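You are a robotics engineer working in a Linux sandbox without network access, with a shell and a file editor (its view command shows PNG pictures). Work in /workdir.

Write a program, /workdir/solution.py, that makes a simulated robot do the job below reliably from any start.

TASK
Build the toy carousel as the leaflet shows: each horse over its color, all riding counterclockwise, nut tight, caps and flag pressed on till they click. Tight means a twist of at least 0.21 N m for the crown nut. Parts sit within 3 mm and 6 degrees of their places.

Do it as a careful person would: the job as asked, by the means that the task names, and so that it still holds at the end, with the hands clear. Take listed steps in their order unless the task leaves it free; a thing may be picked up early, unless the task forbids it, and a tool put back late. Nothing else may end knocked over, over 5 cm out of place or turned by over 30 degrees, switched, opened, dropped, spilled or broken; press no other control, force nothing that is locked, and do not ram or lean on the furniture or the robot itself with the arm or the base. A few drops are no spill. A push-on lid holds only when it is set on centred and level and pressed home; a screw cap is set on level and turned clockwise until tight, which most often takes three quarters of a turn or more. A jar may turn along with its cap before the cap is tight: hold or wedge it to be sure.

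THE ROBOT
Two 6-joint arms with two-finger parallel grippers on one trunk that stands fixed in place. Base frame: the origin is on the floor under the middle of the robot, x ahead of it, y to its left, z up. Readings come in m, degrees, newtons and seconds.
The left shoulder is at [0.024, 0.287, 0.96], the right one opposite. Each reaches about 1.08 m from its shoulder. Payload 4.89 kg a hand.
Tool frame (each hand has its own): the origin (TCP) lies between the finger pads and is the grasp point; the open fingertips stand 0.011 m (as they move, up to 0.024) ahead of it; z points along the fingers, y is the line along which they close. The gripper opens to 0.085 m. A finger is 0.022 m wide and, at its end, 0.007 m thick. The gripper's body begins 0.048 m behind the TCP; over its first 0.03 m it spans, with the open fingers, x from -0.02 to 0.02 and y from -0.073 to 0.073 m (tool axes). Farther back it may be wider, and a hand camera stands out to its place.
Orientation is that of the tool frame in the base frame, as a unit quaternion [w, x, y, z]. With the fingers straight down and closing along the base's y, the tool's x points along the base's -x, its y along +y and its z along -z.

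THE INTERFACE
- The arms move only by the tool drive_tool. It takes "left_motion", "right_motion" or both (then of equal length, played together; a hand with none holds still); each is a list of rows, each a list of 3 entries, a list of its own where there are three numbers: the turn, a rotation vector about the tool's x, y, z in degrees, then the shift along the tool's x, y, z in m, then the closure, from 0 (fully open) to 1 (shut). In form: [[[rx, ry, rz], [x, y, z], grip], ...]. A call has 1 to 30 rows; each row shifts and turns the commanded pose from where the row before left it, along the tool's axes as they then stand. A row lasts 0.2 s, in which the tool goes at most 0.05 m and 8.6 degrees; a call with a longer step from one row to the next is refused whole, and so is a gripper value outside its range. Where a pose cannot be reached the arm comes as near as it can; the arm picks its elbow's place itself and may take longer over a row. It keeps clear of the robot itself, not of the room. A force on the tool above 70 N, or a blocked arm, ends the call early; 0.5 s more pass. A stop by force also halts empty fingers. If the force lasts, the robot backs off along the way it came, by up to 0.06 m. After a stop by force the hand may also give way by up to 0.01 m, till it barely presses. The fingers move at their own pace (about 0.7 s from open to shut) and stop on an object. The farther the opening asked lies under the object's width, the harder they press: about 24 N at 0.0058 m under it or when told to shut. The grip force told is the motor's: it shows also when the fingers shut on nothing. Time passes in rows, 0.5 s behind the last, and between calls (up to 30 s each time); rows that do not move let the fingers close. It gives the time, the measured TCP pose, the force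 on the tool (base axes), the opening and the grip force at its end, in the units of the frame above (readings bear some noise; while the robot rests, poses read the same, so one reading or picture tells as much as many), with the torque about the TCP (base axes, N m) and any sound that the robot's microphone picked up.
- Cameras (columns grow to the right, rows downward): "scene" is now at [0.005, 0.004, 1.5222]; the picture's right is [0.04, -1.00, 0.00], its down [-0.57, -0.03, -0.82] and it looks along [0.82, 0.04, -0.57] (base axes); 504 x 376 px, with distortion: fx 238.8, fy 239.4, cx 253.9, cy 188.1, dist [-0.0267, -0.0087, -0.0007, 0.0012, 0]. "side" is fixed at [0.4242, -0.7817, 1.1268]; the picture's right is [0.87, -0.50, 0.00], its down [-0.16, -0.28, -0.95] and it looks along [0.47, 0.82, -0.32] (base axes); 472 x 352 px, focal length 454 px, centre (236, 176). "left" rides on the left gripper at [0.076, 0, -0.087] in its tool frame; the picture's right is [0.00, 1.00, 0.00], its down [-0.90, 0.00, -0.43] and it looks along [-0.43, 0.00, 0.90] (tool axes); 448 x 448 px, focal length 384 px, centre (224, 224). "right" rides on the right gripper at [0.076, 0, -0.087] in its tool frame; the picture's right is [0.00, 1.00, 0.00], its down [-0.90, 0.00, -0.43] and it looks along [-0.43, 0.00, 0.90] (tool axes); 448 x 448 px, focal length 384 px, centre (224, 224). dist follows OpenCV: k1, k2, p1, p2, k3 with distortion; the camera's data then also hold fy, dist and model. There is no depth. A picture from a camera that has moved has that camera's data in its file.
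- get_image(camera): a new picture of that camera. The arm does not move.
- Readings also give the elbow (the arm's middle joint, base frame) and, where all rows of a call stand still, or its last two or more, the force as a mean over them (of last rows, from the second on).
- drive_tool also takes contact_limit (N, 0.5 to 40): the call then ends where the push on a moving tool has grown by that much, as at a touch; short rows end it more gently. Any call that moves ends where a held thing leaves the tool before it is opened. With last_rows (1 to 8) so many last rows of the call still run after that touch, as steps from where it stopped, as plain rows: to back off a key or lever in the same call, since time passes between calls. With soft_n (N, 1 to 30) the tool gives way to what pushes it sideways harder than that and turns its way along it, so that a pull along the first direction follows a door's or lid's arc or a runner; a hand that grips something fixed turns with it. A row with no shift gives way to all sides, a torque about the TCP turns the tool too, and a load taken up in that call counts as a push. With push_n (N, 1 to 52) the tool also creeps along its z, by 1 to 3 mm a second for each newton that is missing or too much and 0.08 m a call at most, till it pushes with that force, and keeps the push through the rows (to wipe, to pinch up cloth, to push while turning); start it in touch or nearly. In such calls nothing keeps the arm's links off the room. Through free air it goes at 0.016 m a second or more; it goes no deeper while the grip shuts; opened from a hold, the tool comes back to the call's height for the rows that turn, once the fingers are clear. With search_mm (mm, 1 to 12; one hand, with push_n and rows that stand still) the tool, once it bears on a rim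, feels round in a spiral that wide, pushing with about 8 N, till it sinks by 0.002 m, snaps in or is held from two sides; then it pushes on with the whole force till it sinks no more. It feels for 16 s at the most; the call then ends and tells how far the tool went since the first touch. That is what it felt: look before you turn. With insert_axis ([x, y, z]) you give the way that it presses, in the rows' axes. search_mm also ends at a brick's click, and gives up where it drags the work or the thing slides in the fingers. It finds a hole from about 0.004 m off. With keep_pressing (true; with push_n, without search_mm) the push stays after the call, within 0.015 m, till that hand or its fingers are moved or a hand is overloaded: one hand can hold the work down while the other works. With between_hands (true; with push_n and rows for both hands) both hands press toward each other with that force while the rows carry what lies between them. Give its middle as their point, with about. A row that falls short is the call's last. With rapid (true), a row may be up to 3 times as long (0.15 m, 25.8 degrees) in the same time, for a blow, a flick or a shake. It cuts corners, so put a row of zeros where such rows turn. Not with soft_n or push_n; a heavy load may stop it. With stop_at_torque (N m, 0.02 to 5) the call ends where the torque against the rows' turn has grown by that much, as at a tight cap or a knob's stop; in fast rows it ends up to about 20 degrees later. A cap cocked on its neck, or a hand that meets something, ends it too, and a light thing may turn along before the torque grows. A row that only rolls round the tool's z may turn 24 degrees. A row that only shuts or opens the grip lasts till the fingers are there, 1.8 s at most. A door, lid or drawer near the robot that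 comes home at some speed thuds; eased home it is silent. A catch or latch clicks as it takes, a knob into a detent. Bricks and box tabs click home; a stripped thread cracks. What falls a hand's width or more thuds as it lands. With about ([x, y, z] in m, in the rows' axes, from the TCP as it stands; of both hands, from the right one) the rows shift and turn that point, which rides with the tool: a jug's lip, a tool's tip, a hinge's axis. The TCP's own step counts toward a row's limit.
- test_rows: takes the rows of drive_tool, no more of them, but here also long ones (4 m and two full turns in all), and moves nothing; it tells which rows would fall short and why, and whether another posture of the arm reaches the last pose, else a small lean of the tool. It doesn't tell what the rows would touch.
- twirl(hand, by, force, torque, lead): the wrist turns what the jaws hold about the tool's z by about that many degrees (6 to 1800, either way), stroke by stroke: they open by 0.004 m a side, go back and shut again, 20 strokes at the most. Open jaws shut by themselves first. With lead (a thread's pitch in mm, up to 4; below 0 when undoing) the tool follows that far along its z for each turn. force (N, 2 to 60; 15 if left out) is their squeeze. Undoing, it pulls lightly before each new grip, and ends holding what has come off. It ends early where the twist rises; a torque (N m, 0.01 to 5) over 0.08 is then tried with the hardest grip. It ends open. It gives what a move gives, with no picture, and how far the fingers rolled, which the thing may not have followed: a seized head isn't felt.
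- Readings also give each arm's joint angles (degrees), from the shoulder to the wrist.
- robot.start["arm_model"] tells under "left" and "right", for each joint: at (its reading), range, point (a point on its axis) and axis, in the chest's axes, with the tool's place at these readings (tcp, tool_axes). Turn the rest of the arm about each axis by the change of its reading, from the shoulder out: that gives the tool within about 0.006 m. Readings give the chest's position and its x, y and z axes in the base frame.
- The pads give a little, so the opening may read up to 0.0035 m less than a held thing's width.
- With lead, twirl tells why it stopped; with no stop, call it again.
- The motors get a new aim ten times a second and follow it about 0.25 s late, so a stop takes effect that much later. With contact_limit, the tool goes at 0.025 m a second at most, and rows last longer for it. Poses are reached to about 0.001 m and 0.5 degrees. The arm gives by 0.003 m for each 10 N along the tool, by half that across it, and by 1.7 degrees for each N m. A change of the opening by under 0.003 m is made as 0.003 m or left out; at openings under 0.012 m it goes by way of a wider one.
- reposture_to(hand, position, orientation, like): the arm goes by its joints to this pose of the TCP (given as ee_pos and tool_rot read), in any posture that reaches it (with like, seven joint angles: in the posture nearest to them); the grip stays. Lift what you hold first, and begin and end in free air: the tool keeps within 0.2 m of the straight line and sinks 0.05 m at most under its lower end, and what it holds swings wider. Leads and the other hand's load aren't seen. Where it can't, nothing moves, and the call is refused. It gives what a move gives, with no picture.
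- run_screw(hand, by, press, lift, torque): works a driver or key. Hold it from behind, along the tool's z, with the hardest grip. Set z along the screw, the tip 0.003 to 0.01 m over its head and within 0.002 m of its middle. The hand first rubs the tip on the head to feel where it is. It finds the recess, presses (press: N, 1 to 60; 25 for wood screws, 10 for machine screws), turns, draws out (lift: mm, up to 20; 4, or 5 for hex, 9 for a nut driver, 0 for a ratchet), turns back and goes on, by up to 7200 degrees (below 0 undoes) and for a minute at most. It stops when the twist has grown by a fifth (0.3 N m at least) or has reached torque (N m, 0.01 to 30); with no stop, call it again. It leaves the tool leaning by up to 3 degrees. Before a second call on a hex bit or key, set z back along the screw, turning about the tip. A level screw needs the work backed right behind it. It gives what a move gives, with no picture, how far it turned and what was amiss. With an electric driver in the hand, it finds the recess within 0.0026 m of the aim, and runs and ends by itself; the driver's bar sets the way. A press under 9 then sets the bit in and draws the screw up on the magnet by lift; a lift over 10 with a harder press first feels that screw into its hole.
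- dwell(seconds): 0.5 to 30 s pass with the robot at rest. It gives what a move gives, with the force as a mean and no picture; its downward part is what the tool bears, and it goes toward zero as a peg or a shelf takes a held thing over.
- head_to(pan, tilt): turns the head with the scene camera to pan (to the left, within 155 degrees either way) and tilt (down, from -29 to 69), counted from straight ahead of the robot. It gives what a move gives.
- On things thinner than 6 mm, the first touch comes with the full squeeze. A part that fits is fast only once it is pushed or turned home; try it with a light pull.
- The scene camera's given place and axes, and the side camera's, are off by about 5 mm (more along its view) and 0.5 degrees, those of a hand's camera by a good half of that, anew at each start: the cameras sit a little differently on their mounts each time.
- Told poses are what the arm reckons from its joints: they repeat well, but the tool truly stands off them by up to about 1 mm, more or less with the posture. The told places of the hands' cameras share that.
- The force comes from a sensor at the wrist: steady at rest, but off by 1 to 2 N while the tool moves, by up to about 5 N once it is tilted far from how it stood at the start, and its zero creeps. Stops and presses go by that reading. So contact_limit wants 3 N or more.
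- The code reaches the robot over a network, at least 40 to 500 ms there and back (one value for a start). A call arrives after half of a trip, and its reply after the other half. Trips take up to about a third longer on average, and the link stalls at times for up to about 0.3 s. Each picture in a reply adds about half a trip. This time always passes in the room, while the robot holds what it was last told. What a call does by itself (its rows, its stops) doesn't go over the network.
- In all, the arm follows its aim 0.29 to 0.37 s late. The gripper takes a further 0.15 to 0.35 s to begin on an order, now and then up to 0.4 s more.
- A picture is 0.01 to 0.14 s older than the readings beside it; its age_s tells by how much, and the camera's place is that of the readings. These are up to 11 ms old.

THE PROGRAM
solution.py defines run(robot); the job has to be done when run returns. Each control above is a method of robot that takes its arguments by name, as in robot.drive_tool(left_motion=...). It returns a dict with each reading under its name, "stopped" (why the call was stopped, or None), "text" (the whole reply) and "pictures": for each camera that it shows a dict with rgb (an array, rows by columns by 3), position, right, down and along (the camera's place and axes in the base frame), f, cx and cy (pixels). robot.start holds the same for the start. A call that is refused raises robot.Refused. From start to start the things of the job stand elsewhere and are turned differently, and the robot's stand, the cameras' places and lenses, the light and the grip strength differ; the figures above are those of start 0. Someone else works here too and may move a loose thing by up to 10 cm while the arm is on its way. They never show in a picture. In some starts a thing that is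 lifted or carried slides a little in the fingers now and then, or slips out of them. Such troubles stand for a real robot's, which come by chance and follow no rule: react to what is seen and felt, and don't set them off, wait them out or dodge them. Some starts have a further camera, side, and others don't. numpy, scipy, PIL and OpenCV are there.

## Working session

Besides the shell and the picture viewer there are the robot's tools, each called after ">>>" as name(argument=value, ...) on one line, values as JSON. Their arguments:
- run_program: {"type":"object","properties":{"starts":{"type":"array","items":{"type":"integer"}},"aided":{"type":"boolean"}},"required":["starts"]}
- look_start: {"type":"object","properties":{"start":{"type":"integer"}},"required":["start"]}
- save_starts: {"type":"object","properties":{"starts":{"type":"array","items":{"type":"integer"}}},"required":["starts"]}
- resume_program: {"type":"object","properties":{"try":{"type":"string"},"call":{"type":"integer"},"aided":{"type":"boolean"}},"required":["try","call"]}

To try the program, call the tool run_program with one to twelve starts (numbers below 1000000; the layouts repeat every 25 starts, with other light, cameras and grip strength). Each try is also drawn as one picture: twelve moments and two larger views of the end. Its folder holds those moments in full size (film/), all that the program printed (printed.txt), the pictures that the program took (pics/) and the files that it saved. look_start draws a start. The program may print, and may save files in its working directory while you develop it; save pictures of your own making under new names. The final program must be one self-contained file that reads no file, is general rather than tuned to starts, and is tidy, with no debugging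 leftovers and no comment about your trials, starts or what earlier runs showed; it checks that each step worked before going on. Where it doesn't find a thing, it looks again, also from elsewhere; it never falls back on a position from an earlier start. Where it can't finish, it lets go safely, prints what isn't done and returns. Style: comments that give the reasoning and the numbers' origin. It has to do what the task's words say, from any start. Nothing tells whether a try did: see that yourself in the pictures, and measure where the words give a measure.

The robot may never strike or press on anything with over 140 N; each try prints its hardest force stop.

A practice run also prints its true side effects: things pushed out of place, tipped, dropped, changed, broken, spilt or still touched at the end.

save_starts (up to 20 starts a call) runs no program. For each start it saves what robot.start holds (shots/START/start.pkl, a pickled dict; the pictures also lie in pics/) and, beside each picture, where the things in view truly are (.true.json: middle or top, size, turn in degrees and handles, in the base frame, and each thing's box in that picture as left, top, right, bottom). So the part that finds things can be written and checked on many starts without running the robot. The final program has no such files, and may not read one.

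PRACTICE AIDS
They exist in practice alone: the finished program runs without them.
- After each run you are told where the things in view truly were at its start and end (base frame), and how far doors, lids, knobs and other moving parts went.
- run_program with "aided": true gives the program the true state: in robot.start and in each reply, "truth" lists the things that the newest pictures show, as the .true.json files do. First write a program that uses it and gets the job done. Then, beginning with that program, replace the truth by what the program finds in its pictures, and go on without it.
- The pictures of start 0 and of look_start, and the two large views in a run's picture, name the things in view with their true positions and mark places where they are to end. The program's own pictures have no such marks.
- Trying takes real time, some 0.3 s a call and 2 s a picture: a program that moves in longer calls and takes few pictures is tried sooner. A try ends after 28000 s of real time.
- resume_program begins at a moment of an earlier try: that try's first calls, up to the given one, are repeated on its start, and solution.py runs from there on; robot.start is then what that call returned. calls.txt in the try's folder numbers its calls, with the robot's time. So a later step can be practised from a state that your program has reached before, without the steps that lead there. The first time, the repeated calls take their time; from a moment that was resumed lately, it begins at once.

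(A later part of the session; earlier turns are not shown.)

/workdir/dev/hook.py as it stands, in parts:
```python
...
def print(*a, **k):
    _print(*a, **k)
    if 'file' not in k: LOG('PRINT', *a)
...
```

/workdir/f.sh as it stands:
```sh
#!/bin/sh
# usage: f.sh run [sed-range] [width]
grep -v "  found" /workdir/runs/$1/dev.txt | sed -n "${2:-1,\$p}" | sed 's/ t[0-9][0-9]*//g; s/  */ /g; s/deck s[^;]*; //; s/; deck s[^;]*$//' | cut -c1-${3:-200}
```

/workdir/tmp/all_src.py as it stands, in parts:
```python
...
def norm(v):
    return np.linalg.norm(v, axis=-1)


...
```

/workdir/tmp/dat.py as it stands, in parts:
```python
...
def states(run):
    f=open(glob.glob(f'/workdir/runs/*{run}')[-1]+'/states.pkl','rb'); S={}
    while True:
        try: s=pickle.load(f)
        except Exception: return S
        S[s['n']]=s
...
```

>>> run_program(starts=[27,28,29], aided=true)

```text
start 27: the program ran to its end; ended at 2829 s after 919 calls; force stops 0; side effects: none; picture: runs/014_start27/film.png
truly, at the start (base frame, m): carousel deck middle [0.848, 0.044, 0.843], turned 0.0 degrees; center column middle [0.651, 0.036, 0.792], turned 39.0 degrees; horse pole middle [0.928, -0.14, 0.799], turned 179.0 degrees; carousel horse middle [0.704, -0.144, 0.772], turned -106.0 degrees; horse pole middle [0.927, -0.188, 0.799], turned 179.0 degrees; carousel horse middle [0.808, -0.132, 0.772], turned -96.0 degrees; horse pole middle [0.926, -0.236, 0.799], turned 179.0 degrees; carousel horse middle [0.738, -0.263, 0.772], turned 76.0 degrees; horse pole middle [0.925, -0.284, 0.799], turned 179.0 degrees; carousel horse middle [0.803, -0.35, 0.772], turned -81.0 degrees; horse pole middle [0.924, -0.332, 0.799], turned 179.0 degrees; carousel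 horse middle [0.864, -0.293, 0.772], turned 69.0 degrees; striped canopy middle [0.827, 0.373, 0.768], turned 115.0 degrees; pole cap middle [0.652, -0.055, 0.748], turned -124.0 degrees; pole cap middle [0.636, -0.338, 0.748], turned -84.0 degrees; pole cap middle [0.989, -0.095, 0.748], turned 178.0 degrees
truly, at the end (base frame, m): carousel deck middle [0.846, 0.045, 0.843], turned 1.0 degrees; center column middle [0.846, 0.045, 0.822], turned 35.0 degrees; carousel horse middle [0.847, -0.026, 0.816], turned 1.0 degrees; horse pole middle [0.778, 0.022, 0.804], turned -151.0 degrees; carousel horse middle [0.915, 0.024, 0.816], turned 73.0 degrees; carousel horse middle [0.887, 0.105, 0.817], turned 119.0 degrees; horse pole middle [0.847, -0.027, 0.804], turned -149.0 degrees; carousel horse middle [0.802, 0.102, 0.816], turned -142.0 degrees; horse pole middle [0.915, 0.024, 0.804], turned -168.0 degrees; carousel horse middle [0.778, 0.022, 0.816], turned -71.0 degrees; striped canopy middle [0.846, 0.045, 0.892], turned 85.0 degrees; pole cap middle [0.847, -0.027, 0.857], turned 4.0 degrees; crown nut middle [0.846, 0.045, 0.926], turned 20.0 degrees; carousel flag middle [0.661, -0.001, 0.749], turned 45.0 degrees
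Giving up: no headway
Not done: flag (1 of 1).

start 28: the program ran to its end; ended at 3281 s after 991 calls; force stops 0; side effects: none; picture: runs/014_start28/film.png
truly, at the start (base frame, m): carousel deck middle [0.807, 0.089, 0.843], turned -76.0 degrees; center column middle [0.693, 0.315, 0.792], turned -60.0 degrees; horse pole middle [0.937, -0.101, 0.799], turned 168.0 degrees; carousel horse middle [0.633, -0.065, 0.772], turned -65.0 degrees; horse pole middle [0.927, -0.148, 0.799], turned 168.0 degrees; carousel horse middle [0.745, -0.098, 0.772], turned -62.0 degrees; horse pole middle [0.916, -0.195, 0.799], turned 168.0 degrees; carousel horse middle [0.778, -0.188, 0.772], turned 130.0 degrees; horse pole middle [0.906, -0.241, 0.799], turned 168.0 degrees; carousel horse middle [0.823, -0.304, 0.772], turned -101.0 degrees; horse pole middle [0.896, -0.288, 0.799], turned 168.0 degrees; carousel horse middle [0.838, -0.201, 0.772], turned 93.0 degrees; striped canopy middle [0.856, 0.355, 0.768], turned -175.0 degrees; pole cap middle [0.596, 0.014, 0.748], turned -162.0 degrees; pole cap middle [0.665, -0.281, 0.748], turned 1.0 degrees; pole cap middle [0.604, 0.075, 0.748], turned 20.0 degrees
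truly, at the end (base frame, m): carousel deck middle [0.804, 0.09, 0.843], turned -77.0 degrees; center column middle [0.803, 0.09, 0.822], turned -70.0 degrees; horse pole middle [0.734, 0.073, 0.804], turned -137.0 degrees; carousel horse middle [0.735, 0.073, 0.816], turned -77.0 degrees; horse pole middle [0.767, 0.152, 0.804], turned -129.0 degrees; carousel horse middle [0.799, 0.018, 0.816], turned -6.0 degrees; carousel horse middle [0.871, 0.063, 0.816], turned 67.0 degrees; carousel horse middle [0.85, 0.146, 0.816], turned 139.0 degrees; carousel horse middle [0.766, 0.152, 0.816], turned -149.0 degrees; striped canopy middle [0.804, 0.091, 0.892], turned 158.0 degrees; crown nut middle [0.804, 0.09, 0.926], turned 47.0 degrees; carousel flag middle [0.652, -0.002, 0.755], turned -148.0 degrees
Trouble: the fingers missed the canopy
Trouble: the canopy is not where it was
Trouble: the fingers missed the flag
Trouble: the fingers missed the flag
Giving up: no headway
Not done: flag (1 of 1).

start 29: the program ran to its end; ended at 2961 s after 966 calls; force stops 0; side effects: none; picture: runs/014_start29/film.png
truly, at the start (base frame, m): carousel deck middle [0.843, -0.029, 0.843], turned -110.0 degrees; center column middle [0.672, 0.181, 0.792], turned -110.0 degrees; horse pole middle [0.892, -0.226, 0.799], turned -178.0 degrees; carousel horse middle [0.759, -0.301, 0.772], turned -110.0 degrees; horse pole middle [0.894, -0.274, 0.799], turned -178.0 degrees; carousel horse middle [0.82, -0.234, 0.772], turned -60.0 degrees; horse pole middle [0.895, -0.322, 0.799], turned -178.0 degrees; carousel horse middle [0.683, -0.304, 0.772], turned 132.0 degrees; horse pole middle [0.897, -0.37, 0.799], turned -178.0 degrees; carousel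 horse middle [0.814, -0.479, 0.772], turned -82.0 degrees; horse pole middle [0.899, -0.418, 0.799], turned -178.0 degrees; carousel horse middle [0.957, -0.25, 0.772], turned 78.0 degrees; striped canopy middle [0.852, 0.266, 0.768], turned 158.0 degrees; pole cap middle [0.743, -0.392, 0.748], turned -71.0 degrees; pole cap middle [0.674, -0.384, 0.748], turned 112.0 degrees; pole cap middle [0.68, -0.204, 0.748], turned 75.0 degrees
truly, at the end (base frame, m): carousel deck middle [0.843, -0.029, 0.843], turned -110.0 degrees; center column middle [0.842, -0.029, 0.822], turned -112.0 degrees; horse pole middle [0.912, -0.008, 0.804], turned -111.0 degrees; carousel horse middle [0.774, -0.005, 0.816], turned -109.0 degrees; horse pole middle [0.883, -0.088, 0.804], turned -176.0 degrees; carousel horse middle [0.799, -0.085, 0.816], turned -39.0 degrees; horse pole middle [0.843, 0.044, 0.804], turned -122.0 degrees; carousel horse middle [0.883, -0.088, 0.816], turned 34.0 degrees; horse pole middle [0.799, -0.086, 0.804], turned -169.0 degrees; carousel horse middle [0.912, -0.008, 0.816], turned 109.0 degrees; carousel horse middle [0.842, 0.045, 0.817], turned 179.0 degrees; striped canopy middle [0.843, -0.029, 0.892], turned 131.0 degrees; pole cap middle [0.799, -0.086, 0.857], turned 26.0 degrees; crown nut middle [0.843, -0.029, 0.926], turned -162.0 degrees; carousel flag middle [0.661, -0.001, 0.749], turned 1.0 degrees
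Giving up: no headway
Not done: flag (1 of 1).
```

```bash
cd /workdir; grep -n "PLAN canopy" runs/014_start27/dev.txt | head -1; n=$(grep -v "  found" runs/014_start27/dev.txt | grep -n "PLAN canopy" | head -1 | cut -d: -f1); ./f.sh 014_start27 "$((n-8)),$((n+85))p" 230
```

```text
175: 811.7 PLAN canopy None left cost 0.4  tilt 8/8 0.3s
 774.2 look#76 r c346 0.4s cap@white s0.96 h1.00 n63 d[ 0.2 0.4 -0.1] l0.2 E[-0.5 0.4 0. ]
 786.2 look#77 l c350 0.3s cap@yellow s1.00 h1.00 n52 d[-0.1 0.1 -0.1] l1.4 E[ 0.1 -0.4 -1.1]
 797.3 look#78 l c357 0.3s cap@yellow s1.00 h1.00 n55 d[-1.6 2.6 -0.2] l1.8 E[-0.2 -0.8 -1.2]
 797.3 TRUE UP False
 800.8 look#79 l c360 0.3s cap@yellow s1.00 h1.00 n51 d[-0.1 0. -0.1] l1.8 E[-0.3 -0.8 -1.3]
 811.7 look#80 l c367 0.4s cap@yellow s1.00 h1.00 n55 d[-0.1 1.2 0.1] l0.6 E[ 0.3 -0.4 -1.1]
 811.7 TRUE UP False
 811.7 TRUE UP True
 811.7 PLAN canopy None left cost 0.4 tilt 8/8 0.3s
 817.5 look#81 l c371 0.3s deck s0.99 h0.95 n197 d[-0.5 -0.1 0.3] l0.0 E[-0.6 -0.2 -0.1] y-0
 822.4 look#82 l c374 0.1s canopy s1.00 h0.82 n127 d[ 0.3 -0.3 0. ] l0.0 E[-0.4 -0.5 -0.6]
 828.7 picked w30.0
 833.5 look#83 l c379 0.4s *canopy s0.76 h0.43 n60 d[-0.4 -0.9 0.1] l0.2 E[-0.3 -0.1 -1.1] 
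 840.2 down4 free h 63.2 xy-entry [ 0.9 -0.3] xy-seat [ 0.9 -0.3] F [ 1.2 -0.2 -1.2]
 848.7 down10 free h 0.0 xy-entry [ 0.4 -0.4] xy-seat [ 0.4 -0.4] F [ 4.4 -2.9 5. ]
 852.1 look#84 l c386 0.2s canopy s0.92 h0.76 n107 d[ 0.3 -0.1 -0.3] l0.0 E[-0.3 -0.4 -0.6]
 852.1 PLAN nut None left cost 4.2 tilt 15/15 0.6s
 859.6 look#85 l c390 0.1s nut s1.00 h1.00 n81 d[ 0.6 -0.4 0. ] l0.0
 866.6 picked w28.0
 870.9 look#86 l c395 0.3s *nut s0.98 h0.86 n86 d[-0.4 -0.6 -0. ] l1.1 ; canopy s0.87 h0.75 n104 d[ 0.1 -0.2 -0.1] l0.0 E[-0.3 -0.5 -0.8]
 870.9 rod [0.1 0.1 0.1]
 877.4 down4 free h 18.2 xy-entry [0.8 0. ] xy-seat [0.8 0. ] F [0.8 0.4 1.1]
 879.5 down6 touch h 8.2 xy-entry [0.7 0.1] xy-seat [0.7 0.1] F [1.1 0.2 1. ]
 882.5 look#87 l c401 0.3s canopy s0.90 h0.74 n104 d[-0.3 0.1 0.1] l0.0 E[-0.5 -0.4 -0.7] ; nut s0.98 h1.00 n76 d[-0.4 0.3 1.3] l0.0
 882.5 TIGHTEN nut
 886.0 look#88 l c404 0.3s canopy s0.98 h0.82 n103 d[-0.1 -0.1 -0.2] l0.0 E[-0.7 -0.5 -0.9] ; nut s0.97 h1.00 n77 d[-0.3 -0.1 0.4] l0.0
 886.0 rod [0. 0. 0.]
 945.2 | 407 twirl fingers rolled: 720.0 / strokes: 6
 947.8 look#89 l c410 0.3s canopy s0.98 h0.81 n101 d[ 0. 0.2 -0. ] l0.0 E[-0.7 -0.3 -0.9] ; nut s0.94 h1.00 n74 d[-0.3 0.3 -0.1] l0.0
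 947.8 TIGHTEN nut
 950.2 look#90 l c412 0.3s canopy s0.94 h0.83 n103 d[-0.2 -0.2 0.1] l0.0 E[-0.8 -0.5 -0.8] ; nut s0.92 h1.00 n73 d[ 0.1 0.1 -0.2] l0.0
 950.2 rod [0. 0. 0.]
1008.7 | 415 twirl fingers rolled: 720.0 / strokes: 6
1011.3 look#91 l c418 0.3s canopy s0.93 h0.83 n100 d[ 0.2 -0.1 -0. ] l0.0 E[-0.7 -0.6 -0.8] ; nut s0.91 h1.00 n69 d[ 0.2 -0.2 -0.3] l0.0
1011.3 TIGHTEN nut
1013.9 look#92 l c420 0.3s canopy s1.00 h0.83 n105 d[-0.2 0.1 0.1] l0.0 E[-0.9 -0.5 -0.7] ; nut s0.94 h1.00 n72 d[ 0.2 0.3 -0.3] l0.0
1013.9 rod [0. 0. 0.]
1073.3 | 423 twirl fingers rolled: 720.0 / strokes: 6
1075.9 look#93 l c426 0.3s canopy s1.00 h0.83 n103 d[-0.1 0.1 -0.1] l0.0 E[-1. -0.4 -0.8] ; nut s0.94 h1.00 n68 d[-0.1 0.1 -1.3] l0.0
1075.9 TIGHTEN nut
1080.9 look#94 l c428 0.3s canopy s0.94 h0.84 n107 d[0.5 0.1 0. ] l0.0 E[-0.4 -0.2 -0.7] ; nut s0.89 h1.00 n69 d[ 0.7 -1.2 -0.5] l0.0
1080.9 rod [0. 0. 0.]
1099.7 | 431 twirl fingers rolled: 8.0 / strokes: 2 / stopped: the twist at the wrist rose to the torque asked for
1102.2 look#95 l c434 0.3s canopy s0.89 h0.84 n102 d[0. 0.1 0. ] l0.0 E[-0.4 -0.1 -0.7] ; nut s0.88 h1.00 n66 d[-0.3 0.3 0.3] l0.0
1102.2 PLAN flag None left cost 15.8 relay tilt 0/0 24.8s
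1134.4 look#96 l c438 0.2s flag s0.99 h1.00 n128 d[-0.8 2.2 0. ] l92.1
1136.2 look#97 l c440 0.2s flag s0.98 h0.99 n125 d[-0.2 0. 0. ] l92.5
1142.6 picked w18.5
1142.6 PUT DOWN flag [657.2 22.7 749.3]
1145.9 look#98 l c445 0.2s *flag s0.88 h0.87 n100 d[ 0.4 -0.7 0.5] l91.4
1150.3 touch z 774.4 F [ 1.1 -0.8 1.2]
1151.7 PLAN flag None right cost 15.8 relay tilt 1/1 25.5s
1188.5 look#99 r c452 0.2s flag s0.98 h1.00 n129 d[-0.6 -3.5 -0.2] l90.7
1194.6 picked w18.5
1194.6 PUT DOWN flag [656.4 22.8 749.3]
1196.5 look#100 r c457 0.2s *flag s0.96 h0.88 n136 d[ 0.3 0.4 -0.4] l90.0
1201.5 touch z 766.8 F [-0.5 1. -0.5]
1203.0 PLAN flag None right cost 15.8 relay tilt 0/0 25.7s
1232.9 look#101 r c464 0.1s flag s0.99 h1.00 n129 d[-0.2 0.1 0. ] l90.5
1239.0 picked w18.5
1239.0 PUT DOWN flag [656.3 22.8 749.1]
1240.9 look#102 r c469 0.2s *flag s0.96 h0.88 n136 d[ 0.4 0.4 -0.1] l90.0
1245.9 touch z 767.4 F [-1.1 0.9 -0.6]
1247.3 PLAN flag None right cost 15.8 relay tilt 1/1 25.9s
1277.5 look#103 r c476 0.2s flag s0.99 h1.00 n130 d[-0.1 0.5 0. ] l90.6
1283.8 picked w18.5
1283.8 PUT DOWN flag [656.2 22.8 749.1]
1285.7 look#104 r c481 0.2s *flag s0.96 h0.87 n136 d[ 0.5 0.4 -0. ] l89.9
1290.7 touch z 767.2 F [-0.7 1.1 -0.2]
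1292.1 PLAN flag None right cost 15.8 relay tilt 0/0 26.7s
1323.0 look#105 r c488 0.2s flag s0.98 h1.00 n129 d[0.1 0.8 0. ] l90.3
1329.4 picked w18.5
1329.4 PUT DOWN flag [656.2 22.8 749.1]
1331.3 look#106 r c493 0.2s *flag s0.96 h0.88 n135 d[ 0.4 0.4 -0. ] l89.9
1336.3 touch z 768.7 F [-0.8 1.1 -0.4]
1337.7 PLAN flag None right cost 15.8 relay tilt 0/0 26.3s
1368.3 look#107 r c500 0.2s flag s0.99 h1.00 n129 d[-0.2 0.6 0. ] l90.5
1374.6 picked w18.5
1374.6 PUT DOWN flag [656.1 22.8 749.1]
1376.5 look#108 r c505 0.2s *flag s0.96 h0.88 n136 d[0.4 0.5 0.1] l89.9
1381.6 touch z 768.1 F [-1. 0.9 -0.4]
1382.8 PLAN flag None right cost 15.8 relay tilt 0/0 27.1s
1414.1 look#109 r c512 0.2s flag s0.99 h1.00 n129 d[-0.1 0.8 -0. ] l90.5
1420.7 picked w18.5
1420.7 PUT DOWN flag [656.1 22.8 749. ]
1422.5 look#110 r c517 0.2s *flag s0.96 h0.87 n135 d[0.5 0.4 0.1] l89.5
1427.6 touch z 767.6 F [-1.2 1. -0.4]
1429.0 PLAN flag None right cost 15.8 relay tilt 0/0 25.9s
1459.0 look#111 r c524 0.2s flag s0.99 h1.00 n129 d[-0.1 0.3 0. ] l90.0
1465.3 picked w18.5
1465.3 PUT DOWN flag [656.1 22.8 749. ]
1467.2 look#112 r c529 0.2s *flag s0.96 h0.88 n135 d[ 0.3 0.4 -0.1] l89.9
1472.2 touch z 768.7 F [-1.1 1.4 -0.1]
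1473.6 PLAN flag None right cost 15.8 relay tilt 0/0 24.9s
```

View /workdir/runs/014_start27/film.png

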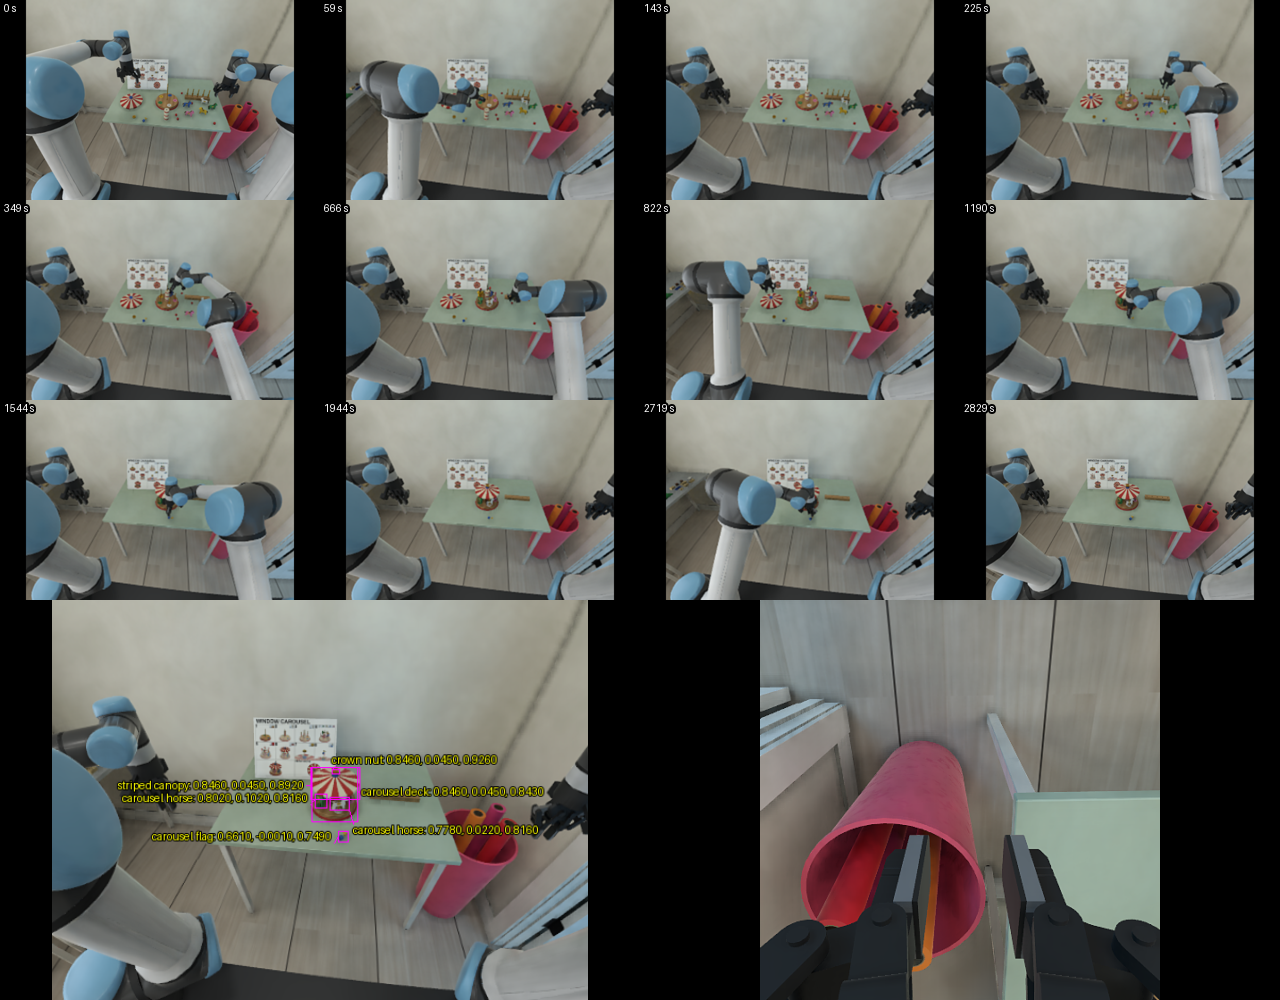

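```bash
cd /workdir; ./f.sh 014_start27 "1,174p" 175 | grep -v "picked\|down4 free" | sed 's/xy-entry \[[^]]*\] //' | sed -n '30,200p'
```

```text
 274.8 down6 free h -0.4 xy-seat [ 0.1 -0.7] F [0. 0.5 3.8]
 277.5 look#35 r c121 0.3s pole@green s0.92 h1.00 n109 d[-0.3 -0.2 -0.3] l0.6 E[-0.5 -0.2 -0.3]
 277.5 PLAN pole white right cost 0.4 tilt 8/7 0.3s
 284.8 look#36 r c125 0.2s pole s0.97 h0.99 n100 d[ 0.5 -0.2 -0. ] l0.2 E[-0.9 0.7 -0.3]
 295.3 look#37 r c130 0.2s deck s1.00 h0.98 n222 d[0.4 0.1 0.3] l0.0 E[-0.1 0.4 -0.3] y-0
 304.5 down6 free h -0.1 xy-seat [-0.3 -0.7] F [-0.8 -0.4 5.2]
 307.7 look#38 r c136 0.3s pole@white s0.91 h1.00 n104 d[-0.9 -0. -0.1] l0.6 E[-0.3 0.5 -0.2]
 307.7 PLAN blue horse blue right cost 2.5 tilt 22/22 0.2s
 316.1 look#39 r c140 0.5s blue horse s0.99 h1.00 n371 d[ 1.3 -0.8 0. ] l0.0 E[ 0.6 -0.4 0.1] y0 ; yellow horse s0.48 h1.00 n6 d[0. 0. 0.] l0.0 E[-0.2 0.1 0.1] y0
 331.2 look#40 r c146 0.6s *blue horse s0.97 h0.90 n314 d[ 0.2 0.4 -0.2] l0.4 E[-0.7 -0.5 -0.2] y-0 ; pole@blue s0.79 h1.00 n63 d[0.8 0.4 0.1] l1.1 E[-0.2 0.4 -0.1]
 333.3 look#41 r c148 0.6s *blue horse s0.95 h0.91 n318 d[-0. 0. 0.] l0.4 E[-0. 0.1 0.1] y-0 ; pole@blue s0.81 h1.00 n68 d[0.2 0.1 0.1] l0.9 E[-0. 0.5 -0.1]
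 347.6 down10 free h 0.3 xy-seat [-0.1 -1.7] F [0.8 2.2 2.8]
 350.6 look#42 r c155 0.5s blue horse s1.00 h1.00 n255 d[ 0. -0. 0.3] l0.3 E[-0.3 0.2 -0.3] y-0 ; canopy s0.26 h0.83 n5 d[0. 0. 0.] l0.0 E[-0.7 -0.2 -0.8]
 350.6 PLAN yellow horse yellow left cost 2.8 tilt 30/30 0.2s
 367.7 look#43 l c161 0.3s yellow horse s0.98 h1.00 n190 d[-0.2 -1.6 0.2] l0.0 E[-0.4 -1.5 0.3] y0
 379.1 look#44 l c166 0.5s *yellow horse s1.00 h0.88 n119 d[ 1.3 -0.5 -1. ] l0.3 E[ 0. -1. -0.2] y1 ; pole@yellow s0.98 h1.00 n54 d[ 1. -1.3 -0.9] l1.2 E[ 0.1 -1.4 -0.4]
 381.3 look#45 l c168 0.6s *yellow horse s1.00 h0.88 n118 d[-0. -0. 0.] l0.3 E[ 0.4 -0.8 0.2] y1 ; pole@yellow s1.00 h1.00 n58 d[ 0.4 -0.3 0.1] l1.4 E[ 0.5 -1.7 -0.3]
 395.8 down10 free h 0.3 xy-seat [0.5 0.7] F [0.6 0.9 7.8]
 399.2 look#46 l c175 0.4s yellow horse s0.98 h1.00 n96 d[-2.2 1.6 0.2] l2.1 E[ 0.1 -0.9 -0.7] y0
 399.2 PLAN pink horse pink right cost 2.2 tilt 23/22 0.3s
 410.8 look#47 r c179 0.3s pink horse s1.00 h1.00 n371 d[ 0.9 -1.4 -0.2] l0.0 E[-0.1 -0.9 0.1] y0
 422.4 look#48 r c184 0.6s *pink horse s0.93 h0.89 n313 d[ 1. 0.4 -0.4] l0.8 E[-0.3 -0.2 -0.7] y-0 ; pole@pink s0.82 h1.00 n66 d[ 1.2 1. -0.2] l1.3 E[ 0.9 0.6 -0.5]
 424.6 look#49 r c186 0.6s *pink horse s0.94 h0.89 n312 d[-0. -0. 0.] l0.3 E[-0.2 0.2 -0.6] y-0 ; pole@pink s0.82 h1.00 n69 d[-0.2 -0.1 0.2] l1.2 E[ 0.7 0.5 -0.3]
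 438.9 down10 free h 0.2 xy-seat [-0.7 1.1] F [-0.7 -0.7 3.4]
 441.9 look#50 r c193 0.5s pink horse s1.00 h1.00 n254 d[ 0.5 0.8 -0.2] l0.5 E[ 0.6 0. -0.1] y-1
 441.9 PLAN green horse green right cost 2.3 tilt 22/23 0.2s
 449.8 look#51 r c197 0.5s green horse s0.99 h1.00 n200 d[ 0.1 -0.2 0. ] l0.0 E[-0.2 0.4 0.1] y-0
 462.1 look#52 r c202 0.5s *green horse s0.97 h1.00 n139 d[ 0.2 0.3 -0.4] l0.4 E[0.3 0.3 0.3] y-1 ; pole@green s0.89 h1.00 n69 d[ 0. 0.5 -0.2] l0.4 E[ 0.5 0.2 -0.3]
 476.4 down10 free h 0.4 xy-seat [-0.2 0.3] F [-0.1 0.7 3.1]
 479.4 look#53 r c209 0.4s green horse s0.99 h1.00 n107 d[-0.5 0.2 0.2] l0.5 E[0.1 0.1 0.3] y-0
 479.4 PLAN white horse white right cost 2.5 tilt 22/23 0.2s
 489.2 look#54 r c213 0.2s white horse s0.98 h1.00 n205 d[-0.5 -1.6 0. ] l0.0 E[-0.6 -1.1 0.1] y-0
 504.6 look#55 r c219 0.6s *white horse s0.86 h1.00 n139 d[ 1. 0.2 -0.7] l0.2 E[-0.2 -0.7 0.7] y-0 ; pole@white s0.88 h1.00 n67 d[-0. 0.1 0.3] l0.9 E[-0.9 0.6 0.2]
 518.7 down10 free h -0.2 xy-seat [0.2 0.2] F [0.5 2.3 2.2]
 521.7 look#56 r c226 0.5s white horse s0.98 h1.00 n93 d[-0.5 0. 0. ] l0.1 E[-1. -0.6 0.6] y0
 534.0 look#57 l c230 0.5s yellow horse s0.99 h1.00 n111 d[-0.5 0. -0.4] l2.3 E[-0.3 -0.8 -0.9] y0
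 545.0 look#58 l c237 0.5s yellow horse s0.99 h1.00 n121 d[-2.2 1.6 -0.1] l2.4 E[-0.2 -0.7 -0.5] y-0
 545.0 TRUE UP False
 549.8 look#59 l c241 0.5s yellow horse s1.00 h1.00 n112 d[ 0.1 -0.1 0.2] l2.3 E[-0.1 -0.8 -0.3] y-0 ; cap s0.19 h0.75 n3 d[0. 0. 0.] l0.0 E[-0.8 0.9 -0.1]
 560.5 look#60 l c248 0.5s yellow horse s1.00 h1.00 n120 d[-2.2 1.2 -0. ] l2.4 E[-0.2 -1. -0.8] y-1
 560.5 TRUE UP False
 560.5 TRUE UP True
 560.5 PLAN cap blue right cost 2.4 tilt 15/15 2.1s
 574.5 look#61 r c252 0.3s cap s1.00 h1.00 n52 d[ 0.6 -0.3 -0.2] l0.0 E[42.7 13.7 -0.3]
 585.7 look#62 r c257 0.4s *cap@blue s0.83 h0.75 n44 d[-0.5 0.4 -0.6] l0.2 E[-73.6 121. 144. ] ; pole@blue s0.76 h0.96 n52 d[-0.2 -0.5 0.4] l0.2 E[-0.2 -0. -0.1]
 593.8 push z 877.4 F [-0.3 0.8 3.1]
 595.4 push z 877.4 F [-0.4 0.9 5.9]
 597.0 push z 877.3 F [-0.2 0.9 9. ]
 598.6 push z 877.1 F [-0.2 0.8 13.3]
 600.2 | 264 drive_tool heard: snap
 600.2 push z 876.0 F [-0.6 1.2 15. ]
 603.6 look#63 r c267 0.3s cap@blue s1.00 h1.00 n59 d[ 0.7 0.8 -0.2] l0.7 E[-73.6 119.5 108.7]
 603.6 PLAN cap yellow left cost 1.8 tilt 8/7 1.6s
 617.9 look#64 l c271 0.3s cap s1.00 h1.00 n52 d[ 0.2 -1.1 0.2] l0.0 E[-0.9 -0.7 -0.1]
 629.6 look#65 l c276 0.4s *cap@yellow s0.94 h0.96 n48 d[ 0.2 -0.8 -0.8] l0.9 E[-0.6 -0.9 0.2] ; pole@yellow s0.88 h1.00 n24 d[-2.4 1.7 -0.1] l3.0 E[-0.7 -0.3 0. ]
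 631.6 look#66 l c278 0.4s *cap@yellow s0.89 h0.96 n48 d[-0. 0. 0.] l0.2 E[-0.3 -0.3 -0.2] ; pole@yellow s0.88 h1.00 n26 d[ 0.2 -0.1 -0.1] l3.0 E[-0.6 -0.4 -0.1]
 641.5 push z 876.5 F [ 0.4 -0.3 4. ]
 643.1 push z 876.4 F [0.1 0. 7. ]
 644.7 push z 876.2 F [ 0.5 -0.1 11.8]
 646.3 push z 876.1 F [ 0.4 -0.5 15. ]
 647.9 | 286 drive_tool heard: snap
 647.9 push z 873.5 F [ 0.6 -0.5 14.5]
 651.3 look#67 l c289 0.3s cap@yellow s1.00 h1.00 n59 d[-1.1 1.9 -0.1] l1.3 E[ 0.5 -0.8 -1.2]
 651.3 PLAN cap pink right cost 2.1 tilt 15/15 1.2s
 663.7 look#68 r c293 0.1s cap s1.00 h1.00 n52 d[ 1. -0.2 -0.2] l0.0 E[-138.9 -87.2 -0.3]
 672.9 look#69 r c298 0.5s *cap@pink s0.91 h0.73 n35 d[-0.2 0.5 -0.4] l0.4 E[ -38. -132.4 33.8] ; pole@pink s0.81 h0.98 n58 d[-1.3 0.3 0.5] l0.3 E[-0.6 0.2 0.1]
 681.1 push z 876.8 F [0.3 1.1 2.5]
 682.7 push z 876.7 F [0.2 1.3 6. ]
 684.3 push z 876.5 F [ 0.2 0.9 11.5]
 685.9 | 304 drive_tool heard: snap
 685.9 push z 875.2 F [ 0.1 1.5 12.9]
 689.3 look#70 r c307 0.3s cap@pink s0.98 h1.00 n58 d[ 0.8 0.5 -0.2] l0.5 E[ -38.9 -132.4 -1.1]
 689.3 PLAN cap green left cost 3.2 tilt 15/15 0.7s
 705.0 look#71 l c312 0.1s cap s1.00 h1.00 n55 d[ 0.2 -1.2 0.2] l0.0 E[-0.7 -0.9 -0.1]
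 716.2 look#72 l c317 0.4s *cap@green s0.98 h0.89 n40 d[ 0.2 -0.7 -0.4] l0.4 E[-1.1 -0.8 0.1] ; pole@green s1.00 h0.94 n50 d[-1.4 -0.1 0.2] l0.4 E[-1.2 -0.1 0.2]
 725.8 push z 876.6 F [ 0.8 -0.7 4.1]
 727.4 push z 876.5 F [ 0.8 -0.7 7.3]
 729.0 push z 876.3 F [ 0.9 -0.9 12.9]
 730.5 | 324 drive_tool heard: snap
 730.5 push z 873.5 F [ 0.9 -0.3 11.5]
 733.9 look#73 l c327 0.4s cap@green s1.00 h1.00 n58 d[-1. -0.4 -0.1] l0.6 E[-0.6 -0.5 0.1]
 733.9 PLAN cap white right cost 3.2 tilt 23/23 0.2s
 746.0 look#74 r c331 0.1s cap s1.00 h1.00 n58 d[ 1. -0.2 -0.2] l0.0 E[ 0.2 0.7 -0.3]
 756.2 look#75 r c336 0.5s *cap@white s0.97 h0.75 n33 d[-0.1 0.6 -0.7] l0.4 E[-0.6 -0.1 0.1] ; pole@white s0.89 h0.96 n54 d[ 0.3 -0.9 0.2] l0.4 E[-0.8 -0.1 0.1]
 766.0 push z 876.7 F [0.3 2.7 4.9]
 767.6 push z 876.6 F [0.2 2.7 8.1]
 769.2 push z 876.6 F [ 0.3 2.7 11.2]
 770.8 | 343 drive_tool heard: snap
 770.8 push z 875.7 F [ 0.5 2.6 13.3]
 774.2 look#76 r c346 0.4s cap@white s0.96 h1.00 n63 d[ 0.2 0.4 -0.1] l0.2 E[-0.5 0.4 0. ]
 786.2 look#77 l c350 0.3s cap@yellow s1.00 h1.00 n52 d[-0.1 0.1 -0.1] l1.4 E[ 0.1 -0.4 -1.1]
 797.3 look#78 l c357 0.3s cap@yellow s1.00 h1.00 n55 d[-1.6 2.6 -0.2] l1.8 E[-0.2 -0.8 -1.2]
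 797.3 TRUE UP False
 800.8 look#79 l c360 0.3s cap@yellow s1.00 h1.00 n51 d[-0.1 0. -0.1] l1.8 E[-0.3 -0.8 -1.3]
 811.7 look#80 l c367 0.4s cap@yellow s1.00 h1.00 n55 d[-0.1 1.2 0.1] l0.6 E[ 0.3 -0.4 -1.1]
 811.7 TRUE UP False
 811.7 TRUE UP True
 811.7 PLAN canopy None left cost 0.4 tilt 8/8 0.3s
 817.5 look#81 l c371 0.3s deck s0.99 h0.95 n197 d[-0.5 -0.1 0.3] l0.0 E[-0.6 -0.2 -0.1] y-0
 822.4 look#82 l c374 0.1s canopy s1.00 h0.82 n127 d[ 0.3 -0.3 0. ] l0.0 E[-0.4 -0.5 -0.6]
 833.5 look#83 l c379 0.4s *canopy s0.76 h0.43 n60 d[-0.4 -0.9 0.1] l0.2 E[-0.3 -0.1 -1.1] 
 848.7 down10 free h 0.0 xy-seat [ 0.4 -0.4] F [ 4.4 -2.9 5. ]
 852.1 look#84 l c386 0.2s canopy s0.92 h0.76 n107 d[ 0.3 -0.1 -0.3] l0.0 E[-0.3 -0.4 -0.6]
 852.1 PLAN nut None left cost 4.2 tilt 15/15 0.6s
 859.6 look#85 l c390 0.1s nut s1.00 h1.00 n81 d[ 0.6 -0.4 0. ] l0.0
 870.9 look#86 l c395 0.3s *nut s0.98 h0.86 n86 d[-0.4 -0.6 -0. ] l1.1 ; canopy s0.87 h0.75 n104 d[ 0.1 -0.2 -0.1] l0.0 E[-0.3 -0.5 -0.8]
 870.9 rod [0.1 0.1 0.1]
 879.5 down6 touch h 8.2 xy-seat [0.7 0.1] F [1.1 0.2 1. ]
 882.5 look#87 l c401 0.3s canopy s0.90 h0.74 n104 d[-0.3 0.1 0.1] l0.0 E[-0.5 -0.4 -0.7] ; nut s0.98 h1.00 n76 d[-0.4 0.3 1.3] l0.0
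 882.5 TIGHTEN nut
```

```bash
cd /workdir/tmp; cat > tr2.py <<'E'
from dat import *
run=sys.argv[1]; S=states(run); xy=np.array([float(a) for a in sys.argv[2:4]]); last=None
for n,s in S.items():
    row=[]
    for a in s['truth'] or []:
        if norm(np.array(a['centre'][:2])-xy)<0.012: row.append('%s %s y%s t%s'%(a['name'].split()[-1],a['centre'],a['yaw'],a['tilt']))
    if row and row!=last and n<int(sys.argv[4]): print(n,'%.0f'%s['t'],' | '.join(sorted(row)))
    last=row or last
E
OMP_NUM_THREADS=1 python tr2.py 014_start27 0.887 0.105 400 | cut -c1-200 | awk 'NR<60'
```

```text
28 199 pole [0.888, 0.103, 0.85] y-176.0 t0
29 212 pole [0.888, 0.103, 0.804] y-175.0 t0
32 247 pole [0.888, 0.104, 0.804] y-175.0 t0
44 379 horse [0.885, 0.107, 0.897] y144.0 t0 | pole [0.888, 0.104, 0.804] y-175.0 t0
45 381 horse [0.888, 0.103, 0.895] y144.0 t0 | pole [0.888, 0.104, 0.804] y-175.0 t0
46 399 horse [0.885, 0.106, 0.817] y144.0 t2 | pole [0.886, 0.105, 0.804] y-175.0 t2
50 442 horse [0.885, 0.106, 0.817] y144.0 t3 | pole [0.886, 0.105, 0.804] y-175.0 t3
58 545 horse [0.885, 0.106, 0.817] y145.0 t3 | pole [0.886, 0.105, 0.804] y-175.0 t3
65 630 cap [0.889, 0.103, 0.892] y-70.0 t0 | horse [0.885, 0.106, 0.817] y145.0 t3 | pole [0.886, 0.105, 0.804] y-175.0 t3
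66 632 cap [0.883, 0.106, 0.892] y-70.0 t1 | horse [0.885, 0.106, 0.817] y145.0 t3 | pole [0.886, 0.105, 0.804] y-175.0 t3
67 651 cap [0.886, 0.106, 0.858] y-85.0 t1 | horse [0.886, 0.106, 0.817] y131.0 t1 | pole [0.887, 0.105, 0.804] y173.0 t1
78 797 cap [0.886, 0.107, 0.858] y-97.0 t2 | horse [0.886, 0.106, 0.817] y118.0 t2 | pole [0.887, 0.105, 0.804] y161.0 t2
80 812 cap [0.887, 0.105, 0.858] y-96.0 t1 | horse [0.887, 0.105, 0.817] y119.0 t1 | pole [0.887, 0.104, 0.804] y162.0 t1
84 852 cap [0.887, 0.105, 0.858] y-96.0 t0 | horse [0.887, 0.105, 0.816] y119.0 t0 | pole [0.887, 0.104, 0.804] y162.0 t0
87 882 cap [0.887, 0.104, 0.857] y-96.0 t0 | horse [0.887, 0.105, 0.816] y119.0 t0 | pole [0.887, 0.104, 0.804] y162.0 t0
89 948 cap [0.887, 0.106, 0.858] y-96.0 t1 | horse [0.887, 0.106, 0.817] y119.0 t1 | pole [0.887, 0.105, 0.804] y162.0 t1
95 1102 cap [0.887, 0.106, 0.858] y-96.0 t1 | horse [0.887, 0.105, 0.817] y119.0 t1 | pole [0.887, 0.105, 0.804] y162.0 t1
```

```bash
cd /workdir; ./f.sh 014_start27 "1,30p" 190 | sed 's/xy-entry \[[^]]*\] //' | sed -n '8,26p'; for r in 28 29; do echo == $r; grep -v "  found" runs/014_start$r/dev.txt | grep "PRINT\|TRUE UP\|PRESS\|twirl\|search\|wiggle\|FIND\|heard" | cut -c1-150 | head -50; done
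```

```text
 124.0 down10 touch h 18.2 xy-seat [-1. 0.9] F [ 3.9 0.2 -1.5]
 128.3 wiggle h 16.5 F [5.8 0.2 0.1]
 131.5 down12 free h 0.4 xy-seat [-1.8 0.6] F [2.9 1.6 4.9]
 135.1 look#23 l c60 0.4s column s0.98 h1.00 n315 d[-1.6 0.6 0.1] l0.0 E[-0.6 -0.3 0.3]
 135.1 PLAN pole blue right cost 0.9 tilt 15/15 1.5s
 148.8 look#24 r c64 0.3s pole s0.94 h1.00 n106 d[ 0.5 -0.3 -0.2] l0.2 E[-0.5 0.6 -0.3] ; white horse s0.98 h0.72 n190 d[ 1. -0.1 -0.2] l0.0 E[-0.1 0.5 0.1] y0
 155.3 picked w8.0
 160.1 look#25 r c69 0.2s deck s1.00 h0.25 n78 d[0.5 0.7 0.2] l0.0 E[ 0.1 0.6 -0.3] y-1
 166.5 down4 free h 13.0 xy-seat [ 0.1 -0.1] F [-0.1 0.2 0.4]
 169.3 down6 free h -0.2 xy-seat [0.4 0.1] F [-0.5 0.4 3.6]
 172.2 look#26 r c75 0.3s pole@blue s0.87 h1.00 n114 d[-0.2 0.2 0.1] l0.2 E[-0.4 0.1 0. ]
 172.2 PLAN pole yellow left cost 3.3 tilt 38/37 1.6s
 188.2 look#27 l c79 0.2s pole s0.88 h0.99 n119 d[-0.1 -0.2 0.2] l0.1 E[-1.5 0.6 -0.1]
 194.6 picked w8.0
 199.2 look#28 l c84 0.3s deck s1.00 h0.32 n103 d[-0.2 -1. -0. ] l0.0 E[-0.2 -0.5 -0. ] y-0
 204.9 down4 touch h 17.4 xy-seat [-0. 1.] F [1.6 1.6 1. ]
 206.7 down8 free h 12.6 xy-seat [-0.1 0.8] F [2.1 0.7 1.2]
 209.5 down6 free h -0.3 xy-seat [0.1 0.9] F [1.8 0.9 3.5]
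 212.4 look#29 l c91 0.3s pole@yellow s0.96 h0.99 n100 d[ 0. 0. -0.1] l0.5 E[-0.6 0.3 0.1]
== 28
 131.9     wiggle h 147.6 F [ 1.5 -1.5  3.9]
 138.7     wiggle h 145.7 F [ 2.  -1.4  0.1]
 641.3 TRUE UP False
 660.2 TRUE UP False
 660.2 TRUE UP True
 705.7    | 280 drive_tool heard: snap
 752.0    | 301 drive_tool heard: snap
 801.2    | 323 drive_tool heard: snap
 854.2    | 344 drive_tool heard: snap
 897.4    | 363 drive_tool heard: snap
 928.2 TRUE UP False
 946.1 TRUE UP False
 972.5 TRUE UP False
 990.6 TRUE UP False
 990.6 TRUE UP True
1021.2 PRINT Trouble: the fingers missed the canopy
1034.7 PRINT Trouble: the canopy is not where it was
1034.7 FIND canopy
1084.5     wiggle h 10.3 F [-0.4  0.5 -0.6]
1179.7    | 471 twirl fingers rolled: 720.0 / strokes: 5
1247.6    | 479 twirl fingers rolled: 720.0 / strokes: 6
1304.4    | 487 twirl fingers rolled: 720.0 / strokes: 5
1332.4    | 495 twirl fingers rolled: 8.0 / strokes: 2 / stopped: the twist at the wrist rose to the torque asked for
1379.7 PRINT Trouble: the fingers missed the flag
1412.2 PRINT Trouble: the fingers missed the flag
3273.6 PRINT Giving up: no headway
3279.3 PRINT Not done: flag (1 of 1).
== 29
 590.8 TRUE UP False
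 615.4 TRUE UP False
 633.0 TRUE UP False
 633.0 TRUE UP True
 669.8    | 290 drive_tool heard: snap
 706.1    | 308 drive_tool heard: snap
 756.8    | 331 drive_tool heard: snap
 797.1    | 350 drive_tool heard: snap
 842.7    | 371 drive_tool heard: snap
 862.8 TRUE UP False
 879.0 TRUE UP False
 903.4 TRUE UP False
 918.9 TRUE UP False
 918.9 TRUE UP True
1070.3    | 456 twirl fingers rolled: 720.0 / strokes: 6
1134.1    | 464 twirl fingers rolled: 720.0 / strokes: 6
1197.8    | 472 twirl fingers rolled: 720.0 / strokes: 6
1222.2    | 480 twirl fingers rolled: 8.0 / strokes: 2 / stopped: the twist at the wrist rose to the torque asked for
2954.8 PRINT Giving up: no headway
2960.4 PRINT Not done: flag (1 of 1).
```

```bash
cd /workdir; for r in 28 29; do echo == $r; grep -v "  found" runs/014_start$r/dev.txt | grep -B2 "TRUE UP False" | grep look | python -c "
import sys,re
for l in sys.stdin:
    h=l.split()[:3]; ps=re.findall(r'((?:\w+ horse|cap@\w+)) s(\S+) h(\S+) n\d+ d\[[^\]]*\] l(\S+) E\[[^\]]*\] t(\d+)(?: y(\S+))?',l)
    print(*h,' ; '.join('%s s%s h%s l%s t%s y%s'%p for p in ps)[:330])
"; done; grep -v "  found" runs/014_start28/dev.txt | grep -A14 "PLAN canopy" | head -24 | cut -c1-200;  grep -v "  found" runs/014_start28/dev.txt | grep -A22 -m1 "PLAN flag" | cut -c1-200
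```

```text
== 28
628.5 look#58 l green horse s0.99 h1.00 l1.9 t2 y0
641.3 look#59 l green horse s0.98 h1.00 l2.0 t2 y0
647.5 look#60 l green horse s1.00 h1.00 l2.1 t2 y0
660.2 look#61 l green horse s0.98 h1.00 l1.9 t2 y0
914.9 look#80 l cap@green s1.00 h1.00 l2.6 t3 y
928.2 look#81 l cap@green s0.99 h1.00 l2.3 t3 y
933.0 look#82 l cap@green s1.00 h1.00 l2.2 t3 y
946.1 look#83 l cap@green s1.00 h1.00 l0.5 t1 y
959.3 look#84 r cap@yellow s0.97 h1.00 l2.3 t2 y
972.5 look#85 r cap@yellow s1.00 h1.00 l1.6 t2 y
977.5 look#86 r cap@yellow s0.99 h1.00 l1.6 t2 y
990.6 look#87 r cap@yellow s0.95 h1.00 l0.6 t0 y
== 29
579.0 look#58 l blue horse s1.00 h0.98 l2.1 t2 y0
590.8 look#59 l blue horse s1.00 h1.00 l0.2 t0 y-0
603.8 look#60 r yellow horse s0.99 h1.00 l2.3 t2 y0
615.4 look#61 r yellow horse s0.95 h1.00 l2.9 t2 y0
621.4 look#62 r yellow horse s0.97 h1.00 l2.8 t2 y0
633.0 look#63 r yellow horse s0.98 h1.00 l0.5 t1 y-0
851.0 look#81 l cap@white s1.00 h1.00 l2.0 t2 y
862.8 look#82 l cap@white s1.00 h1.00 l2.3 t3 y
867.1 look#83 l cap@white s1.00 h1.00 l2.4 t3 y
879.0 look#84 l cap@white s0.98 h1.00 l0.3 t0 y
891.6 look#85 r cap@pink s0.95 h1.00 l1.9 t0 y
903.4 look#86 r cap@pink s0.97 h1.00 l2.3 t2 y
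907.4 look#87 r cap@pink s0.89 h1.00 l2.3 t2 y
918.9 look#88 r cap@pink s0.96 h1.00 l0.1 t2 y
 990.6 PLAN canopy None left cost 0.3  tilt 0/0 0.2s
1004.2   look#88 l c412 0.3s deck s0.99 h0.95 n191 d[-1.   0.5  1.7] l0.0 E[-0.4 -0.3  1.5] t0 y0
1011.2   look#89 l c416 0.1s canopy s1.00 h0.88 n135 d[-0.   0.2  0. ] l0.0 E[-0.3 -0.5  0.9] t0
1021.2 PRINT Trouble: the fingers missed the canopy
1021.2 PLAN canopy None left cost 0.3  tilt 0/0 0.3s
1028.4   look#90 l c424 0.3s deck s0.99 h0.93 n190 d[0.3 0.3 0.2] l0.0 E[-0.1 -0.1  1.7] t0 y0
1034.7   look#91 l c427 0.2s canopy s0.01 h0.87 n131 d[0. 0. 0.] l0.0 E[ 12.7 -77.5   0.9] t0 LOST
1034.7 PRINT Trouble: the canopy is not where it was
1034.7 FIND canopy
1041.0   look#92 l c431 0.3s deck s1.00 h0.25 n59 d[-0.5 -0.  -0.5] l0.0 E[-0.6 -0.1  1.2] t0 y0
1041.0 PLAN canopy None left cost 0.3  tilt 0/0 0.2s
1044.8   look#93 l c433 0.3s deck s0.99 h0.91 n187 d[ 0.2 -0.1  0.4] l0.0 E[-0.4 -0.2  1.6] t0 y0
1051.2   look#94 l c436 0.2s canopy s1.00 h0.88 n134 d[ 0.4 -0.1  0. ] l0.0 E[ 0.5 -0.2  0.9] t0
1059.4   picked w29.6
1064.5   look#95 l c441 0.3s *canopy s0.90 h0.46 n63 d[-0.2 -0.7  0.1] l0.2 E[-0.  -0.6  1.3] t0 ; deck s0.00 h0.00 n0 d[0. 0. 0.] l0.0 E[-0.4 -0.2  1.6] t0 y0
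1071.6     down4 free h 63.8 xy-entry [0.2 0.3] xy-seat [0.2 0.3] F [-0.8  0.5 -1.4]
1079.8     down10 touch h 11.6 xy-entry [0.7 0.4] xy-seat [0.7 0.4] F [-0.5  0.3  0.7]
1084.5     wiggle h 10.3 F [-0.4  0.5 -0.6]
1087.3     down12 free h -0.3 xy-entry [0.4 0.3] xy-seat [0.4 0.3] F [-0.5  0.4  3.4]
1091.6   look#96 l c450 0.2s canopy s1.00 h0.84 n114 d[ 0.1  0.3 -0.7] l0.0 E[-0.3  0.1  0.6] t0
1091.6 PLAN nut None left cost 3.7  tilt 0/0 0.3s
1099.7   look#97 l c454 0.1s nut s0.97 h1.00 n79 d[-0.   0.3  0. ] l0.0
1107.1   picked w27.8
1111.2   look#98 l c459 0.3s *nut s0.85 h0.86 n83 d[-0.6 -0.6  0.1] l0.4 ; canopy s1.00 h0.83 n106 d[ 0.  -0.1  0.1] l0.0 E[-0.2  0.1  0.7] t0
1335.6 PLAN flag None left cost 15.2 relay tilt 0/0 22.4s
1367.2   look#108 l c502 0.2s flag s0.96 h1.00 n129 d[-5.8 -4.8 -1.7] l92.7
1369.7   look#109 l c504 0.2s flag s0.96 h1.00 n125 d[-0.1 -0.1  0. ] l92.9
1379.7 PRINT Trouble: the fingers missed the flag
1379.7 PLAN flag None left cost 16.6 relay tilt 5/5 19.6s
1401.7   look#110 l c510 0.2s flag s0.96 h1.00 n119 d[ 2.3 -1.   0. ] l93.6
1412.2 PRINT Trouble: the fingers missed the flag
1412.2 PLAN flag None left cost 19.8 relay tilt 4/4 18.3s
1432.8   look#111 l c516 0.2s flag s0.96 h1.00 n120 d[8.6 6.6 0. ] l91.7
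1435.2   look#112 l c518 0.1s flag s0.98 h1.00 n123 d[ 0.3 -0.1  0. ] l91.4
1442.6   picked w18.5
1442.6   PUT DOWN flag [638.9   9.4 751.5]
1452.1   look#113 l c524 0.2s *flag s0.97 h0.85 n99 d[-0.1 -0.4  0.1] l93.3
1458.2     touch z 770.7 F [-1.   0.   1.3]
1459.6 PLAN flag None left cost 18.4 relay tilt 4/4 24.1s
1488.8   look#114 l c531 0.2s flag s0.98 h1.00 n121 d[ 0.  -0.6  0. ] l90.6
1496.5   picked w18.5
1496.5   PUT DOWN flag [640.2  11.2 751.4]
1498.6   look#115 l c536 0.2s *flag s0.95 h0.85 n100 d[ 0.2 -0.4 -0.3] l92.9
1504.6     touch z 769.7 F [-0.1 -0.3  1.3]
1506.2 PLAN flag None left cost 18.5 relay tilt 5/5 22.2s
1533.4   look#116 l c543 0.2s flag s0.98 h1.00 n122 d[-0.7  0.1 -0. ] l90.8
1541.1   picked w18.5
```

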